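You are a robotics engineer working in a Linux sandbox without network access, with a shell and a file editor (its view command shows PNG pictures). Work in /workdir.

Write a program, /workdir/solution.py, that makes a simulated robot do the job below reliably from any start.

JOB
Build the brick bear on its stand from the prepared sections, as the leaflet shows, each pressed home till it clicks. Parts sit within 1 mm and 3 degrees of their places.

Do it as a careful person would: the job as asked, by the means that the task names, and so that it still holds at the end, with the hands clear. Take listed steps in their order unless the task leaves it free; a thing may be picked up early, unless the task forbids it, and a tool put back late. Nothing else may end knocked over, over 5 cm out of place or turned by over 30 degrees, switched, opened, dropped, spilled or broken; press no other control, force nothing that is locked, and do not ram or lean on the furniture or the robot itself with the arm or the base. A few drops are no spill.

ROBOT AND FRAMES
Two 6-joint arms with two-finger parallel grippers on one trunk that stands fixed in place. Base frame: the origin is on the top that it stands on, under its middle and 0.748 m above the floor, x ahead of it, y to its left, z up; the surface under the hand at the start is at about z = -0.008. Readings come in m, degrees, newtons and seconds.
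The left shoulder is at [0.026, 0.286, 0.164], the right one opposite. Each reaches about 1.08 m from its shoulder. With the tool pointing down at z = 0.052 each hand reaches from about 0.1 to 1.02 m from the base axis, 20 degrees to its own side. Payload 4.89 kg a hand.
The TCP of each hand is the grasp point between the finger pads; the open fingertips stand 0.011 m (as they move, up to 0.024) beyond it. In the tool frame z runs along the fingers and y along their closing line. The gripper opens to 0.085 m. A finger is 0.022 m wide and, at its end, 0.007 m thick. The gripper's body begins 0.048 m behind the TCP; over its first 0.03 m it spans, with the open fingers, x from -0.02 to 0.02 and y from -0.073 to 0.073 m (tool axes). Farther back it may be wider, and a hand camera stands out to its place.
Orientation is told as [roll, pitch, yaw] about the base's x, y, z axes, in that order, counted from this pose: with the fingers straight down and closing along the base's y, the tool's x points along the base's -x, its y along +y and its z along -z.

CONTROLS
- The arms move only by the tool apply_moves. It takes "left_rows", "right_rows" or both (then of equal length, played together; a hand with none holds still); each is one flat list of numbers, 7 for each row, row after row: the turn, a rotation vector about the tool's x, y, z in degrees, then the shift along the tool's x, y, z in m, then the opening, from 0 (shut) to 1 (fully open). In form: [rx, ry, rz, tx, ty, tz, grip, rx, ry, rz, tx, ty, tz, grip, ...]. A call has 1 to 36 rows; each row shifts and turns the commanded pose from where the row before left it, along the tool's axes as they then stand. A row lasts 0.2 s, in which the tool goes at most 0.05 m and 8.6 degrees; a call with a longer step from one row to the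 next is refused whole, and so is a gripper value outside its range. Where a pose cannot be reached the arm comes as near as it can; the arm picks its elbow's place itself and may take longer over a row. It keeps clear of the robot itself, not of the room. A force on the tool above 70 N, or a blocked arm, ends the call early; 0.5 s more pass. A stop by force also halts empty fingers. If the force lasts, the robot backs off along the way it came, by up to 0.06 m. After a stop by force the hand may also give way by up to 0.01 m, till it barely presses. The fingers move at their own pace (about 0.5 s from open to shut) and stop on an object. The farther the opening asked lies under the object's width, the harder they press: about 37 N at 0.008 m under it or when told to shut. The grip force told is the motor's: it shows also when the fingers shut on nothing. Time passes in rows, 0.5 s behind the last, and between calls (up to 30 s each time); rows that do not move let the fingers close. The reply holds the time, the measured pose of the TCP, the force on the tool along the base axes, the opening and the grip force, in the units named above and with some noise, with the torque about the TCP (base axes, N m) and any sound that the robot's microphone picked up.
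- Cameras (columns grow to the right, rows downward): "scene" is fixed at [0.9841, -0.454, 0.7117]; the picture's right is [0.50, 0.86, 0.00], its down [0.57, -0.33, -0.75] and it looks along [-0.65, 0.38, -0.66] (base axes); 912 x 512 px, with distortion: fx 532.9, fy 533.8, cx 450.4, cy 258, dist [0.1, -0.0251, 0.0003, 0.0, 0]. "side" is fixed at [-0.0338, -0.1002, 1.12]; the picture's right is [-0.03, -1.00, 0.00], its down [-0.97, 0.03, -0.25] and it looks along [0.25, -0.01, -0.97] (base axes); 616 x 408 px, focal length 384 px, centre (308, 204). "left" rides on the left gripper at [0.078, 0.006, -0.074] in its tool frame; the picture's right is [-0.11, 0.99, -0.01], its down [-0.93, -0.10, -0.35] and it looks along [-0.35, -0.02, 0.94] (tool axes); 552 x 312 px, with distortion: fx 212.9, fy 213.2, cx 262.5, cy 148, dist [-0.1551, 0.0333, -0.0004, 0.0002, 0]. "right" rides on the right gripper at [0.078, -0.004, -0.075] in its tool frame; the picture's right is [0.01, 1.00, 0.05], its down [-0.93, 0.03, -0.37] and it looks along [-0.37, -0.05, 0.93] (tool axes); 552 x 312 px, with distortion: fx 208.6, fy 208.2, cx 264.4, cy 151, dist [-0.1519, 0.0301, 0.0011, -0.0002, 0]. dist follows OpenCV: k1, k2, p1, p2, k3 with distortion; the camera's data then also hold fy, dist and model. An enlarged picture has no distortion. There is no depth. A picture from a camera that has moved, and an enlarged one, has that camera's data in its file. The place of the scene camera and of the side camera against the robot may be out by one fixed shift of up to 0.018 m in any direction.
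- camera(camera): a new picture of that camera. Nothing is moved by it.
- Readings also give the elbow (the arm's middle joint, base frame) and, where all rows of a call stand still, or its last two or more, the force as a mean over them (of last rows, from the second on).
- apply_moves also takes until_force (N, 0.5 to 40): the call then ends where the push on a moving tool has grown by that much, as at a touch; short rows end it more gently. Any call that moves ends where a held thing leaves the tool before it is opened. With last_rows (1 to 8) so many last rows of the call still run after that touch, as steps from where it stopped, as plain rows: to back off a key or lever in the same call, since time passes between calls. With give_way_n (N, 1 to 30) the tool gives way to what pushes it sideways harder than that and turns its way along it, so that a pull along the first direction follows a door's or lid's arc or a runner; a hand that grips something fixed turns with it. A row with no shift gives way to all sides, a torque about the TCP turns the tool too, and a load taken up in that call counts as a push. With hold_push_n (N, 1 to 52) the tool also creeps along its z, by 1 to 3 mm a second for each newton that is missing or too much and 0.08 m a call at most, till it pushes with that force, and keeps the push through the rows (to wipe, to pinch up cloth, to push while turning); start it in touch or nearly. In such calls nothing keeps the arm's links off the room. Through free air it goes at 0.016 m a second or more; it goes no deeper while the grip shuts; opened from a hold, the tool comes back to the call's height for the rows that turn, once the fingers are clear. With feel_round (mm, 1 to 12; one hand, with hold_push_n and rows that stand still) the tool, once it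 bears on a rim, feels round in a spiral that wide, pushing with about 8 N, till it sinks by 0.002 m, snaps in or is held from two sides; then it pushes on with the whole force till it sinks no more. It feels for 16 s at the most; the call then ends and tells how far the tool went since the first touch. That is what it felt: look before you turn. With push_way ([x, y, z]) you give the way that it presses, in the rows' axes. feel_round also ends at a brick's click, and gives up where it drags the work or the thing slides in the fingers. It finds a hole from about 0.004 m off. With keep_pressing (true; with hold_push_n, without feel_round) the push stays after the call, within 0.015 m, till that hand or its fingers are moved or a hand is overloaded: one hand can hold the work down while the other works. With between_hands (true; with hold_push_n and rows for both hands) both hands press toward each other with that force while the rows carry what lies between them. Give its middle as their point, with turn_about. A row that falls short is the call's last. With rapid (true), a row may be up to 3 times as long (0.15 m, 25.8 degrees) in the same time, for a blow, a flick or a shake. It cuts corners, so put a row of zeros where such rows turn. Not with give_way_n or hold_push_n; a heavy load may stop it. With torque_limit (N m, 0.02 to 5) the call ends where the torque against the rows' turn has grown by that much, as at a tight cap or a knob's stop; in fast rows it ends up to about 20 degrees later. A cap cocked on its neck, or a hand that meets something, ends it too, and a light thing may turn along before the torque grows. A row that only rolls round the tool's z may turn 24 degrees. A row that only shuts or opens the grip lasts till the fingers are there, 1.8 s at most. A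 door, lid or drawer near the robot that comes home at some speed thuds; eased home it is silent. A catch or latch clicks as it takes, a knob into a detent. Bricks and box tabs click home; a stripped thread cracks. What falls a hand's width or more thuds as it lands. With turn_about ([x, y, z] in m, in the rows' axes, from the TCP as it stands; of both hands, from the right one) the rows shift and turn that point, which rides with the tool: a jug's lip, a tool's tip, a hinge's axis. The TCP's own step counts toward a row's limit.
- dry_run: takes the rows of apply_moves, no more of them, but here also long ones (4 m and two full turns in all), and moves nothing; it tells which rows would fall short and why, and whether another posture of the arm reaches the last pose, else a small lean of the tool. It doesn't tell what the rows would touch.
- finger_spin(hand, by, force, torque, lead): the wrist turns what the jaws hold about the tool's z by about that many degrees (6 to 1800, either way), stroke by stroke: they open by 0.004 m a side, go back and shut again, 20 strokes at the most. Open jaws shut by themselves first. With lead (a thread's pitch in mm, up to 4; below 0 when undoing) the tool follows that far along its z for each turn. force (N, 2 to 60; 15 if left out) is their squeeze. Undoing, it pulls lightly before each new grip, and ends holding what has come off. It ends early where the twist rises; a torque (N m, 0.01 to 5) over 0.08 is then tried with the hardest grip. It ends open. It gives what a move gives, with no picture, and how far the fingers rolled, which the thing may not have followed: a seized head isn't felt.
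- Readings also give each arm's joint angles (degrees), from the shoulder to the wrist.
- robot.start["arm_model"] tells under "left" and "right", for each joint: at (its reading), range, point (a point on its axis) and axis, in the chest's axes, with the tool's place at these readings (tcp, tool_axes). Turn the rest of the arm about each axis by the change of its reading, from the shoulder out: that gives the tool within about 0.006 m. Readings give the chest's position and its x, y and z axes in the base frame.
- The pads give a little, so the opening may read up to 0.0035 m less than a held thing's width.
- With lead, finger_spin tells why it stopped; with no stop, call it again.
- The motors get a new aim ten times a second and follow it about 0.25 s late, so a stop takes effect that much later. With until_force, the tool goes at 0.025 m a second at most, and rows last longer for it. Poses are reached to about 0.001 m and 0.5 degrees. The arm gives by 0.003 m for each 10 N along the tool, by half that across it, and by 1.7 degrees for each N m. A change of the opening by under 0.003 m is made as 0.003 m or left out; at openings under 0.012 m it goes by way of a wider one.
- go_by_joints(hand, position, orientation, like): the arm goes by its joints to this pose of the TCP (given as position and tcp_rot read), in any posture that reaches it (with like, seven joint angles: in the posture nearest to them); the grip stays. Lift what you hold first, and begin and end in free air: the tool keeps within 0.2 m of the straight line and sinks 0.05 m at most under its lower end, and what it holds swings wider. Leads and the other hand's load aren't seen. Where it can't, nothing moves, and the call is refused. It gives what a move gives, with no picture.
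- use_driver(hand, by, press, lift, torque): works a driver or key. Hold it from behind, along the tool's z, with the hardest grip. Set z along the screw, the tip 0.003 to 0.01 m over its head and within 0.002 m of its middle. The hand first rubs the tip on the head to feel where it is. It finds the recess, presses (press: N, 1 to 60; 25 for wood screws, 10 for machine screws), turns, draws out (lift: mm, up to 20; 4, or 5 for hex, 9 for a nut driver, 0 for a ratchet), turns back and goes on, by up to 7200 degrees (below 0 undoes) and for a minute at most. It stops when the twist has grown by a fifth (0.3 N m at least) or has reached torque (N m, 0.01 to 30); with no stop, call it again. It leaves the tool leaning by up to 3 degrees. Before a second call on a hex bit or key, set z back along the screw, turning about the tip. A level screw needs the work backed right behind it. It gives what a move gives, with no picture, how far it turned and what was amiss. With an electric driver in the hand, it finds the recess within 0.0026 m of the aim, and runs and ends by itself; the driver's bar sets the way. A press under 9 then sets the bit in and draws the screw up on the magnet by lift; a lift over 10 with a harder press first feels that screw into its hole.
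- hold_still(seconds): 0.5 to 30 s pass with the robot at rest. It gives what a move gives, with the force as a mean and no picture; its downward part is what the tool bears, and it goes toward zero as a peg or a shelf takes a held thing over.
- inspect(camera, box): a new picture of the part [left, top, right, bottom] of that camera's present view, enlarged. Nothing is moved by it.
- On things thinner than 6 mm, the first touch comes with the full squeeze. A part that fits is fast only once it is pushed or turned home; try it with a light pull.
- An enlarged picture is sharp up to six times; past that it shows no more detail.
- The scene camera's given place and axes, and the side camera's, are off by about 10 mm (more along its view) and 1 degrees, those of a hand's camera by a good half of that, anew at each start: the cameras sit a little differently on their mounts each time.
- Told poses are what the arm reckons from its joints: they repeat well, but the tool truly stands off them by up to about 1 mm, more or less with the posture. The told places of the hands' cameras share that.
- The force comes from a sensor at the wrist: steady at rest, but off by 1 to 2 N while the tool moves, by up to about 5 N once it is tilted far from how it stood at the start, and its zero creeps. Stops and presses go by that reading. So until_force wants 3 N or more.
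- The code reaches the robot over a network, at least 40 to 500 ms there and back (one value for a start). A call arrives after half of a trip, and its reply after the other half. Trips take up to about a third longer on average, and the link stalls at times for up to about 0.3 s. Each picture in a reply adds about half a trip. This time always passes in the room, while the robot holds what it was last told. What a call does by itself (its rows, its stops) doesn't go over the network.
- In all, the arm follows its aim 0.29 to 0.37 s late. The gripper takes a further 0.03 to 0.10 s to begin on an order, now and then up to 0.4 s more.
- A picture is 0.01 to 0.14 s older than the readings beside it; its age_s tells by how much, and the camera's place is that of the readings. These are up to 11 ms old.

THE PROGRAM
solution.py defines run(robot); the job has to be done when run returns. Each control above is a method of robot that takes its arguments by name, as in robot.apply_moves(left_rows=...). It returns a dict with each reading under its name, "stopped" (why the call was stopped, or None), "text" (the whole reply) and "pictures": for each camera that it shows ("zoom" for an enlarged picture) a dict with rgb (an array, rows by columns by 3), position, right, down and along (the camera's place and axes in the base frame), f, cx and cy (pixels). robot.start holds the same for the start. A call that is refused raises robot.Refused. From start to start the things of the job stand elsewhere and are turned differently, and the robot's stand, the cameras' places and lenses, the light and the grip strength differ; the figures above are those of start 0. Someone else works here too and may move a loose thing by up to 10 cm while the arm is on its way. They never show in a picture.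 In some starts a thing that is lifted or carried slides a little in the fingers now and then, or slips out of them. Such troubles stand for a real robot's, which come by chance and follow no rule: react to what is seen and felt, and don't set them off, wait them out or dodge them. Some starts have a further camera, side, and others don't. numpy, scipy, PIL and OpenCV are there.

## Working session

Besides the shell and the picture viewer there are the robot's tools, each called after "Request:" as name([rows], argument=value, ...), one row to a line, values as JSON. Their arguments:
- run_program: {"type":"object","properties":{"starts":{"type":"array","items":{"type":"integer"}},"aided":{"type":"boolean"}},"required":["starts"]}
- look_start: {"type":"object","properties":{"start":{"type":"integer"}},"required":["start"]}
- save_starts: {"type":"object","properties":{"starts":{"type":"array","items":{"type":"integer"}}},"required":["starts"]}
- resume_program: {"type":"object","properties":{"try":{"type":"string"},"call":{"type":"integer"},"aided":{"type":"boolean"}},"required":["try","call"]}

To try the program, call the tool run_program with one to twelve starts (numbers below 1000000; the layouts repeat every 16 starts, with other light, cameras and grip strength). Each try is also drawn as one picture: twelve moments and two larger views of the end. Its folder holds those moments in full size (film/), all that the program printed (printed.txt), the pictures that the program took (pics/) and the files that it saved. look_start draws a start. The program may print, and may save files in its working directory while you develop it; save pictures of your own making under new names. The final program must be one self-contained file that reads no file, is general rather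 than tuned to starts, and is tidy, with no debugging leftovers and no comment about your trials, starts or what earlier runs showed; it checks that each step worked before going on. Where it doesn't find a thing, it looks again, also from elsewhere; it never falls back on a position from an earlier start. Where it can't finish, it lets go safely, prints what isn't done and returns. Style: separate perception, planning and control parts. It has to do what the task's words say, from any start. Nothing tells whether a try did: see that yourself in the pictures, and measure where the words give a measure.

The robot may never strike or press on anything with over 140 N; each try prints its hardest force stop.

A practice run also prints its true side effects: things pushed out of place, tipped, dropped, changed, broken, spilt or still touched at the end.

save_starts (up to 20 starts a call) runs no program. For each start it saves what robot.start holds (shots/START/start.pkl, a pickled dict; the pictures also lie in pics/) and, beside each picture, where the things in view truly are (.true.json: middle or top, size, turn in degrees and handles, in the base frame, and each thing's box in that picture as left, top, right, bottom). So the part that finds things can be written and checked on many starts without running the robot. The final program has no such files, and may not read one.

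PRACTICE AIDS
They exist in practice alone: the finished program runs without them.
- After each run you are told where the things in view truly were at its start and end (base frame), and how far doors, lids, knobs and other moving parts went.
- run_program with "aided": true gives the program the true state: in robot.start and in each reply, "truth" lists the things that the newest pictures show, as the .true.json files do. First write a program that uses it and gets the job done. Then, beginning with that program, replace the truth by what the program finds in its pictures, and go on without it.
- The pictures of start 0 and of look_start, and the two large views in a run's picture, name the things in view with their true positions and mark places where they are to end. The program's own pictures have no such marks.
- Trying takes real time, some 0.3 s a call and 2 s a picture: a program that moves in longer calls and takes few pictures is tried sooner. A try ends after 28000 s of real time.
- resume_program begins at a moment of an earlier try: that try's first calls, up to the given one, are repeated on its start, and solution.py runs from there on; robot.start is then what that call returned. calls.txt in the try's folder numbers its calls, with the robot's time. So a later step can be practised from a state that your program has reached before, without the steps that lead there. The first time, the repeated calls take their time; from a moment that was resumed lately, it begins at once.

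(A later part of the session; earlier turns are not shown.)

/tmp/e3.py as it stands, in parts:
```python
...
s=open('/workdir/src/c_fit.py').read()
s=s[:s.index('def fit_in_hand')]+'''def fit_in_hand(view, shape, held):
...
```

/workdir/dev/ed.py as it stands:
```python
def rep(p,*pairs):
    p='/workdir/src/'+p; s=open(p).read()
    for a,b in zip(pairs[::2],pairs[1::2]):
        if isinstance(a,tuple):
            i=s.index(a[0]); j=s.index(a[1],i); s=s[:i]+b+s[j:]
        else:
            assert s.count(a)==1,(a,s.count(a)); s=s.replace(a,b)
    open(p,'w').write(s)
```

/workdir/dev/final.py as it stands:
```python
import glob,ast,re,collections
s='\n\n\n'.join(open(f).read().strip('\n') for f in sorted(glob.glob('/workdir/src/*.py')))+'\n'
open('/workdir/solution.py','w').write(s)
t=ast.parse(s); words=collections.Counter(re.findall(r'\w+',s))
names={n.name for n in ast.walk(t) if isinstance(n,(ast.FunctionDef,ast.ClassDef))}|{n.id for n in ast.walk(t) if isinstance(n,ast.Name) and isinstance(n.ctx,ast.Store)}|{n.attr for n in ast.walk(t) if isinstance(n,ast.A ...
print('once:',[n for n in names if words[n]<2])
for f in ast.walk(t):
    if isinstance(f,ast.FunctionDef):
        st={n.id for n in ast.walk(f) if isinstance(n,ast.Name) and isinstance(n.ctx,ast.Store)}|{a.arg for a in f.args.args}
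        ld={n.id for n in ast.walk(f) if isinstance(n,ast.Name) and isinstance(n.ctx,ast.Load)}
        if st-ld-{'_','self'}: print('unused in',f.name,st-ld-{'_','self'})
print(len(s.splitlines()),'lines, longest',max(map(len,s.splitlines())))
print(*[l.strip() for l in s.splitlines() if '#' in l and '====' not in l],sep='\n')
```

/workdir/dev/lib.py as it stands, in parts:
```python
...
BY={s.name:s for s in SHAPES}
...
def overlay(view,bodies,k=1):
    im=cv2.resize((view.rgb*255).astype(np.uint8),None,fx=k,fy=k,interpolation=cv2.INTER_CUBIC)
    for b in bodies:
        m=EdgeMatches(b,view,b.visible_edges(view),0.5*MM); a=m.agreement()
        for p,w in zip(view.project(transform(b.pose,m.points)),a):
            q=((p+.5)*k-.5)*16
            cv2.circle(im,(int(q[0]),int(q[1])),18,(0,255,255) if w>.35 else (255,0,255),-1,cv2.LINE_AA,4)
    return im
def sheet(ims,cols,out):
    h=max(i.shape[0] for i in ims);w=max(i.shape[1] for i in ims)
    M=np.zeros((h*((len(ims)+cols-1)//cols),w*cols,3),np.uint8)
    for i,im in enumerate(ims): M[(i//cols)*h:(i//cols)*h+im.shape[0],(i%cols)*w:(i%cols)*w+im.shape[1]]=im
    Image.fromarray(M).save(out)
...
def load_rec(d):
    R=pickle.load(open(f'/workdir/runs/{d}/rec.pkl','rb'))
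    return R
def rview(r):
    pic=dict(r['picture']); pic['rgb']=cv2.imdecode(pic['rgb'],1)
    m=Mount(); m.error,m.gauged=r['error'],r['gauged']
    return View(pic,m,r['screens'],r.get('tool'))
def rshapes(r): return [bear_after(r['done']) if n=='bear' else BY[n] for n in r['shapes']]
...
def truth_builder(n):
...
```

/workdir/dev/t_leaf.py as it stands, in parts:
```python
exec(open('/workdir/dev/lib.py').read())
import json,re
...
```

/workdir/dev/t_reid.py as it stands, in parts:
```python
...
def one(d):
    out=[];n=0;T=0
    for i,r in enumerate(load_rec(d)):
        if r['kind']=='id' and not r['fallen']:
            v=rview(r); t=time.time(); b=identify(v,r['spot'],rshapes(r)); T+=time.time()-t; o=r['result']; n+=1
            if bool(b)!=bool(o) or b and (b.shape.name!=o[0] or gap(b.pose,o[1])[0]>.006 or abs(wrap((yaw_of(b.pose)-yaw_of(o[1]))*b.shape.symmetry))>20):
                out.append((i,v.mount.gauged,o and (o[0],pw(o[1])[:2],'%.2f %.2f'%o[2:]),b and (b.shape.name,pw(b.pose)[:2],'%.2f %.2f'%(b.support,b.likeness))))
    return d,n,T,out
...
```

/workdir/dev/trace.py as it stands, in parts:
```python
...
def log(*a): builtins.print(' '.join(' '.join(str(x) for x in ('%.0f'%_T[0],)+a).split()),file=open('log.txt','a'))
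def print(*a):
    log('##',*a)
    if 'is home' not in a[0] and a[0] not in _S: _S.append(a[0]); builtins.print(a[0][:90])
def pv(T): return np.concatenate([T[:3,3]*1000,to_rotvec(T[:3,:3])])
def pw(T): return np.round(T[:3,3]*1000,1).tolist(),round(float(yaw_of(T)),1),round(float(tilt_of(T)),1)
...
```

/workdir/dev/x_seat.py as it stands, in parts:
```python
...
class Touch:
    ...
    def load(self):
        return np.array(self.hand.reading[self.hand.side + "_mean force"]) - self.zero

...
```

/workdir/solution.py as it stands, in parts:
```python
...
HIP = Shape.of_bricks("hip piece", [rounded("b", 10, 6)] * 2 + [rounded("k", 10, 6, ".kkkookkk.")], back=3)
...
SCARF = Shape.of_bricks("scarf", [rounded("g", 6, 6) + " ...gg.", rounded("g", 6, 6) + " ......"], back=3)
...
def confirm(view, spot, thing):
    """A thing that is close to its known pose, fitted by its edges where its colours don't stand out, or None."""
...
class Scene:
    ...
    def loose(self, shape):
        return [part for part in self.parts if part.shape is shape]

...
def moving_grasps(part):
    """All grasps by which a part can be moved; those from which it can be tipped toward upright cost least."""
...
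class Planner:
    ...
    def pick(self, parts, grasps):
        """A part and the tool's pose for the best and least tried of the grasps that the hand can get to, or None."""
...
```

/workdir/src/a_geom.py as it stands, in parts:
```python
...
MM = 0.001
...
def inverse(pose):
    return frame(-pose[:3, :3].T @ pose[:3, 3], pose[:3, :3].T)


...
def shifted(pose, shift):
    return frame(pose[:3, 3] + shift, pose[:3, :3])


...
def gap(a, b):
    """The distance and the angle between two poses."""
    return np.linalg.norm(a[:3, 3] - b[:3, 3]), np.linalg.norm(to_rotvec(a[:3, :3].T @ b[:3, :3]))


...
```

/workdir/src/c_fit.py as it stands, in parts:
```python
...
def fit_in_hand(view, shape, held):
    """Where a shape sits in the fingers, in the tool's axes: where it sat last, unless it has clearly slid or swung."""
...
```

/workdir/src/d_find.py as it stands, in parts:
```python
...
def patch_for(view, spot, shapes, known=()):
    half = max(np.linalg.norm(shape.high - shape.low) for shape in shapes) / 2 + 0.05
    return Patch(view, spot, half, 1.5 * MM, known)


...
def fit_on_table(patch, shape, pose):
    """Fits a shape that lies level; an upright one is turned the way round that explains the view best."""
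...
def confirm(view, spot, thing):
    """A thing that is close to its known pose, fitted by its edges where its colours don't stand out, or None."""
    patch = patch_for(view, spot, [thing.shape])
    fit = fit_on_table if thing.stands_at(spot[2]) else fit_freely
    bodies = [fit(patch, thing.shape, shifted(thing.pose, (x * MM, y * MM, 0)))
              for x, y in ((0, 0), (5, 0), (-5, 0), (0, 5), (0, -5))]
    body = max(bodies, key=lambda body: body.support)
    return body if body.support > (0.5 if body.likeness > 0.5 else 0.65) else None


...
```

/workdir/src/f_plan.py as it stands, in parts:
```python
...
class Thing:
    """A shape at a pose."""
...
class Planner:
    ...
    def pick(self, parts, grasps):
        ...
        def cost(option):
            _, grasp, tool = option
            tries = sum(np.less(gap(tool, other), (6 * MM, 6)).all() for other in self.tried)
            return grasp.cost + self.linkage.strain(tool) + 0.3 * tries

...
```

View /tmp/r.png

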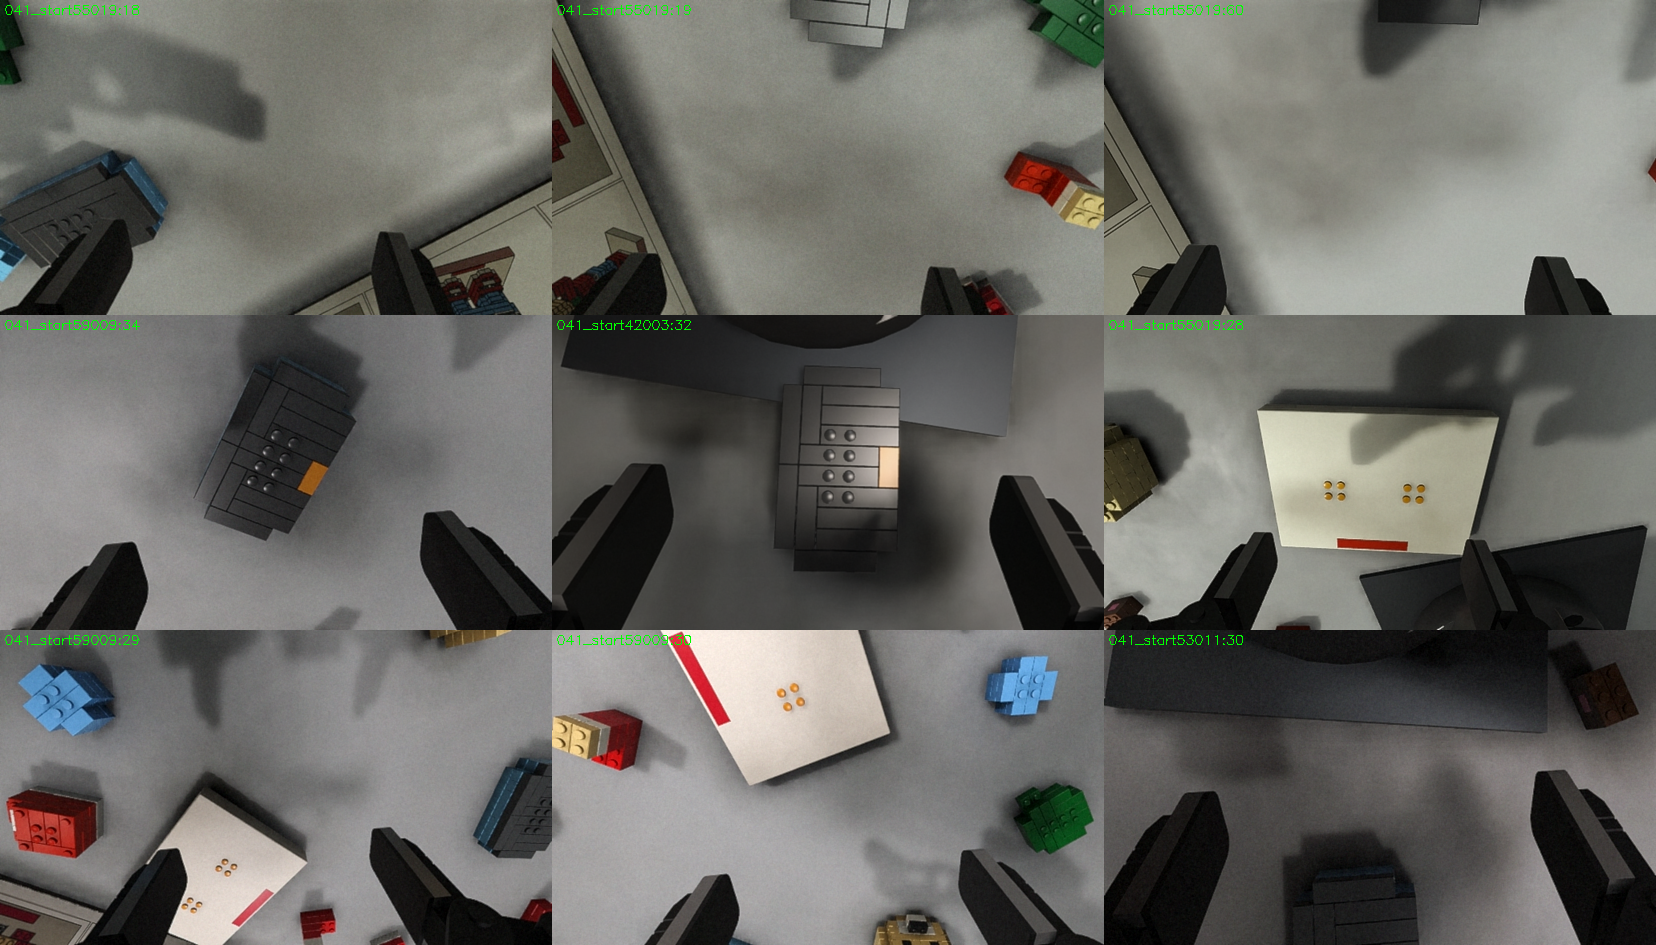

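```bash
cd /workdir; cat > dev/t_conf.py <<'E'
exec(open('/workdir/dev/lib.py').read())
import re
def best(view,spot,thing):
    patch = patch_for(view, spot, [thing.shape])
    bodies = [fit_on_table(patch, thing.shape, shifted(thing.pose, (x * MM, y * MM, 0))) for x, y in ((0, 0), (5, 0), (-5, 0), (0, 5), (0, -5))]
    return max(bodies, key=lambda body: body.support)
ims=[]
for f in sorted(glob.glob('/workdir/runs/0[34][159]_*/log.txt')):
    L=open(f,errors='ignore').read().splitlines(); d=f.split('/')[-2]
    idx=[(int(a.split()[2]),b) for a,b in zip(L,L[1:]) if ' confirm ' in b and ' id ' in a]
    if not idx or d[:3]=='031': continue
    R=load_rec(d)
    for i,b in idx:
        r=R[i]; v=rview(r); s=rshapes(r)[0]
        pose=r['bear'] if s.name=='bear' else min((p for n,p in r['parts'] if n==s.name),key=lambda p:np.linalg.norm(p[:2,3]-r['spot'][:2]))
        B=best(v,r['spot'],Thing(s,pose))
        print(d,i,s.name,'G' if r['gauged'] else '-','None' in b,'%.2f %.2f'%(B.support,B.likeness),'moved %.1f %.1f'%tuple(np.array(gap(B.pose,pose))*(1000,1)))
        if B.support>0.4 and 'None' in b:
            im=overlay(v,[B]); cv2.putText(im,f'{d}:{i} {B.support:.2f}',(4,14),0,0.45,(0,255,0)); ims.append(im)
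sheet(ims,3,'/tmp/r.png')
E
python3 dev/t_conf.py
```

```text
035_start100 27 chest piece - False 0.51 2.63 moved 10.2 0.2
035_start101 37 leg G True 0.01 -2.99 moved 5.8 0.3
035_start104 30 bear - True 0.12 0.90 moved 5.1 179.8
035_start104 39 ear G False 0.88 0.00 moved 1.4 0.4
035_start104 41 boot G False 0.68 0.00 moved 1.2 0.3
035_start104 43 ear G True 0.01 -2.80 moved 4.2 0.1
035_start104 54 leg G False 0.87 0.00 moved 1.6 0.3
035_start104 87 ear G False 0.88 0.00 moved 0.7 0.1
035_start106 48 leg G True 0.03 -2.99 moved 4.8 0.5
035_start107 27 hip piece - True 0.41 0.00 moved 21.7 179.8
035_start96 27 bear - True 0.32 1.79 moved 6.7 0.9
035_start97 42 leg G True 0.04 -2.99 moved 5.1 0.4
035_start97 51 hip piece G False 0.78 0.93 moved 0.5 0.2
035_start98 15 hip piece - False 0.84 0.33 moved 3.2 0.3
035_start98 16 hip piece - False 0.80 0.66 moved 9.2 0.2
035_start99 30 bear - True 0.49 2.20 moved 6.4 1.3
035_start99 33 hip piece G False 0.64 1.73 moved 0.7 0.0
039_start10000 19 bear - False 0.56 2.01 moved 12.1 0.2
039_start1004 31 bear - False 0.66 -0.33 moved 3.6 0.9
039_start20013 34 head G True 0.07 -2.90 moved 6.1 0.2
039_start2013 53 scarf G False 0.78 1.05 moved 0.7 0.1
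039_start30003 26 bear - True 0.21 1.32 moved 15.3 1.7
039_start30003 27 bear - True 0.48 1.48 moved 7.4 1.7
039_start30003 28 bear - True 0.21 1.40 moved 8.1 1.4
039_start30003 36 hip piece G False 0.69 1.45 moved 1.3 0.1
039_start4015 30 hip piece - True 0.42 2.10 moved 13.4 0.3
039_start4015 32 hip piece - True 0.31 0.93 moved 6.4 0.7
039_start5011 53 ear G True 0.07 -2.38 moved 3.9 0.4
039_start5011 58 hip piece G False 0.68 1.24 moved 0.8 0.4
039_start8011 32 hip piece - False 0.64 0.83 moved 13.0 0.9
039_start8011 35 hip piece - False 0.64 0.75 moved 9.1 0.3
039_start9012 63 head G True 0.07 -1.24 moved 3.6 2.9
041_start42003 32 hip piece G True 0.51 0.45 moved 2.1 0.0
041_start52003 37 hip piece G False 0.62 0.80 moved 2.2 0.6
041_start53011 30 hip piece G True 0.13 -0.38 moved 7.4 1.0
041_start53011 31 hip piece G True 0.11 1.06 moved 6.8 0.7
041_start53011 32 hip piece G True 0.14 0.04 moved 8.8 2.2
041_start53011 33 hip piece G True 0.09 0.41 moved 8.0 179.3
041_start55019 18 hip piece - True 0.06 -1.96 moved 6.7 179.8
041_start55019 19 hip piece - True 0.06 -2.05 moved 6.5 179.0
041_start55019 28 bear - True 0.39 2.19 moved 2.7 0.9
041_start55019 60 hip piece G True 0.04 -0.70 moved 5.6 178.0
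041_start55019 61 hip piece G True 0.01 -1.49 moved 3.5 179.6
041_start55019 62 hip piece G True 0.06 -0.93 moved 9.1 179.2
041_start55019 63 hip piece G True 0.02 -2.32 moved 8.3 178.3
041_start56013 59 head G True 0.04 -2.77 moved 7.9 175.2
041_start58000 48 leg G True 0.09 -2.99 moved 4.6 1.8
041_start58000 49 leg G True 0.08 -2.99 moved 5.6 2.2
041_start58000 50 leg G True 0.07 -2.99 moved 8.1 6.3
041_start58000 51 leg G True 0.04 -2.99 moved 7.9 0.7
041_start59009 29 bear - True 0.15 0.28 moved 8.3 0.9
041_start59009 30 bear - True 0.12 -0.22 moved 4.4 0.6
041_start59009 34 hip piece - True 0.40 1.85 moved 14.4 0.5
041_start59009 36 bear - True 0.10 -0.73 moved 6.2 179.7
041_start59009 37 bear - True 0.14 -0.49 moved 10.2 1.2
041_start59009 60 hip piece G False 0.74 1.40 moved 0.3 0.1
041_start60002 19 hip piece - False 0.73 0.95 moved 10.6 0.5
041_start60002 20 hip piece - False 0.74 2.30 moved 10.7 0.5
041_start61012 51 leg G True 0.04 -2.99 moved 0.3 0.3
041_start61012 52 leg G True 0.05 -2.99 moved 4.7 0.1
041_start61012 53 leg G True 0.05 -2.99 moved 5.7 1.8
041_start61012 54 leg G True 0.05 -2.99 moved 5.6 0.1
041_start62010 45 scarf G True 0.06 -2.91 moved 8.0 88.2
041_start62010 46 scarf G True 0.04 -2.99 moved 5.5 179.8
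041_start62010 47 scarf G True 0.06 -2.99 moved 4.8 177.8
041_start62010 48 scarf G True 0.06 -2.97 moved 9.0 173.9
```

View /tmp/r.png

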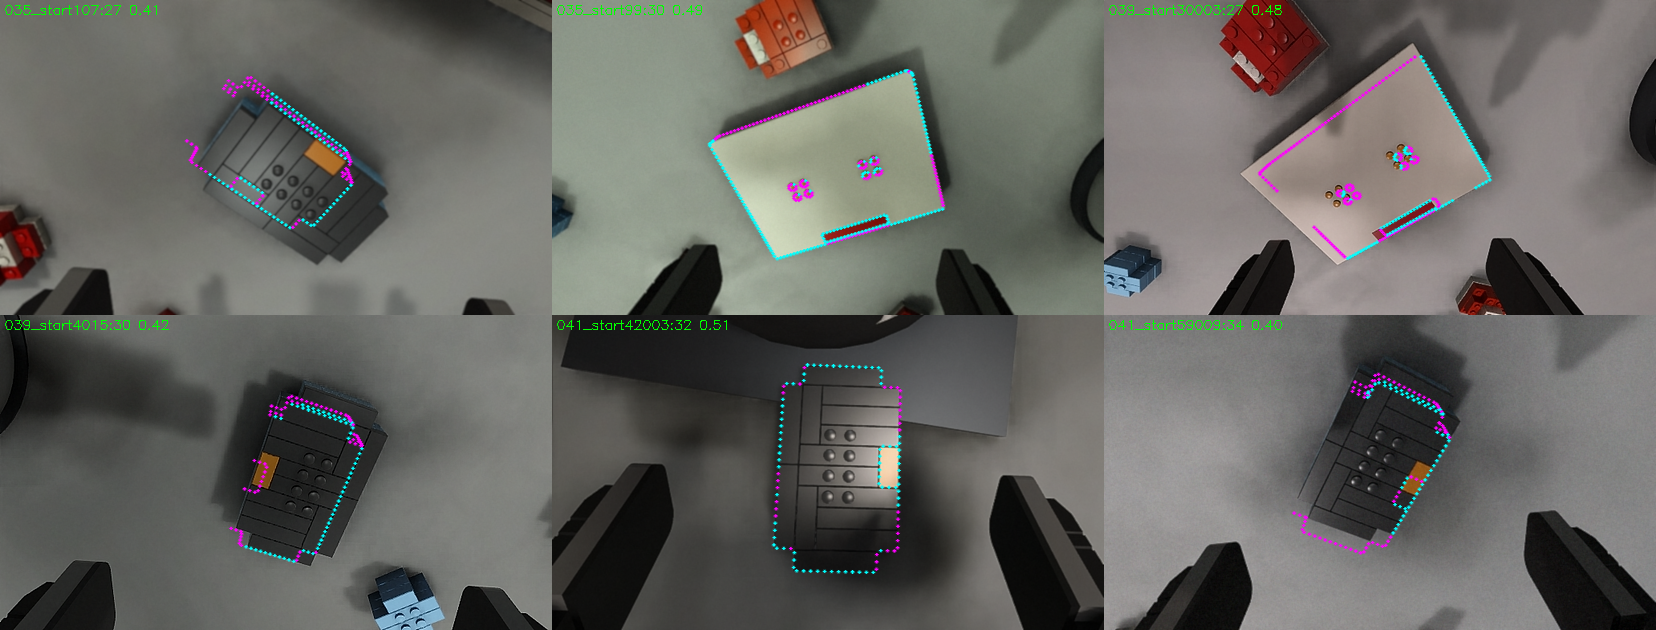

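```bash
cd /workdir; cat > /tmp/e.py <<'E'
exec(open('/workdir/dev/ed.py').read())
rep('d_find.py','''    return body if body.support > (0.5 if body.likeness > 0.5 else 0.65) else None
''','''    unmoved = view.mount.gauged and within(body.pose, thing.pose, 3 * MM, 2)
    return body if body.support > (0.4 if unmoved else 0.5 if body.likeness > 0.5 else 0.65) else None
''')
rep('f_plan.py','np.less(gap(tool, other), (6 * MM, 6)).all()','within(tool, other, 6 * MM, 6)')
E
python3 /tmp/e.py; grep -n -A5 "^def gap" src/a_geom.py; grep -n -A1 "distance, angle = gap" src/*.py
```

```text
99:def gap(a, b):
100-    """The distance and the angle between two poses."""
101-    return np.linalg.norm(a[:3, 3] - b[:3, 3]), np.linalg.norm(to_rotvec(a[:3, :3].T @ b[:3, :3]))
102-
103-
104-def box_corners(boxes):
src/c_fit.py:238:    distance, angle = gap(firm.pose, slid.pose)
src/c_fit.py-239-    best = slid if (distance > 1.2 * MM or angle > 2.5) and slid.support > firm.support + 0.12 else firm
--
src/d_find.py:229:        distance, angle = gap(body.pose, flat)
src/d_find.py-230-        if distance < 0.015:
--
src/g_hand.py:103:        distance, angle = gap(self.aim, self.pose)
src/g_hand.py-104-        share = 1.0 if distance > 1.3 * MM or angle > 0.7 else 0.25
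--
src/g_hand.py:145:        distance, angle = gap(load.pose, self.load.pose)
src/g_hand.py-146-        return distance < 1.8 * MM and angle < 2.5
--
src/i_build.py:70:            distance, angle = gap(tool, planned)
src/i_build.py-71-            if distance < 0.015 and angle < 12 and (opening := hand.plan.opening_for(tool, grasp.width)):
```

```bash
cd /workdir; cat > /tmp/e.py <<'E'
exec(open('/workdir/dev/ed.py').read())
rep('a_geom.py','''def box_corners(boxes):''','''def within(a, b, distance, angle):
    return np.less(gap(a, b), (distance, angle)).all()


def box_corners(boxes):''')
rep('c_fit.py','''    distance, angle = gap(firm.pose, slid.pose)
    best = slid if (distance > 1.2 * MM or angle > 2.5) and''','''    best = slid if not within(firm.pose, slid.pose, 1.2 * MM, 2.5) and''')
rep('g_hand.py','''        distance, angle = gap(load.pose, self.load.pose)
        return distance < 1.8 * MM and angle < 2.5''','''        return within(load.pose, self.load.pose, 1.8 * MM, 2.5)''')
rep('i_build.py','''            distance, angle = gap(tool, planned)
            if distance < 0.015 and angle < 12 and''','''            if within(tool, planned, 0.015, 12) and''')
E
python3 /tmp/e.py; python3 dev/final.py | head -2; cat src/*.py dev/trace.py > solution.py; cat > /tmp/t.py <<'E'
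exec(open('/workdir/dev/lib.py').read())
R=load_rec('041_start42003'); r=R[32]; v=rview(r)
pose=[p for n,p in r['parts'] if n=='hip piece'][0]
print(confirm(v,r['spot'],Thing(HIP,pose)).support)
r=[r for r in R if r['kind']=='hand'][0]; print(pv(inverse(r['result'])@fit_in_hand(rview(r),BY[r['shape']],r['held'])))
b=truth_builder(3); h=b.crew.hands[0]; p=b.scene.loose(SCARF)[0]; G=moving_grasps(p)
for i in range(3):
    c=h.plan.pick([p],G); print(pw(c[1])); h.plan.tried.append(c[1])
E
python3 /tmp/t.py
```

```text
once: []
2220 lines, longest 120
0.5145809765765376
[0. 0. 0. 0. 0. 0.]
([436.0, 284.0, 13.5], -174.0, 180.0)
([436.0, 284.0, 15.0], 96.0, 180.0)
([436.0, 284.0, 15.0], -84.0, 180.0)
```

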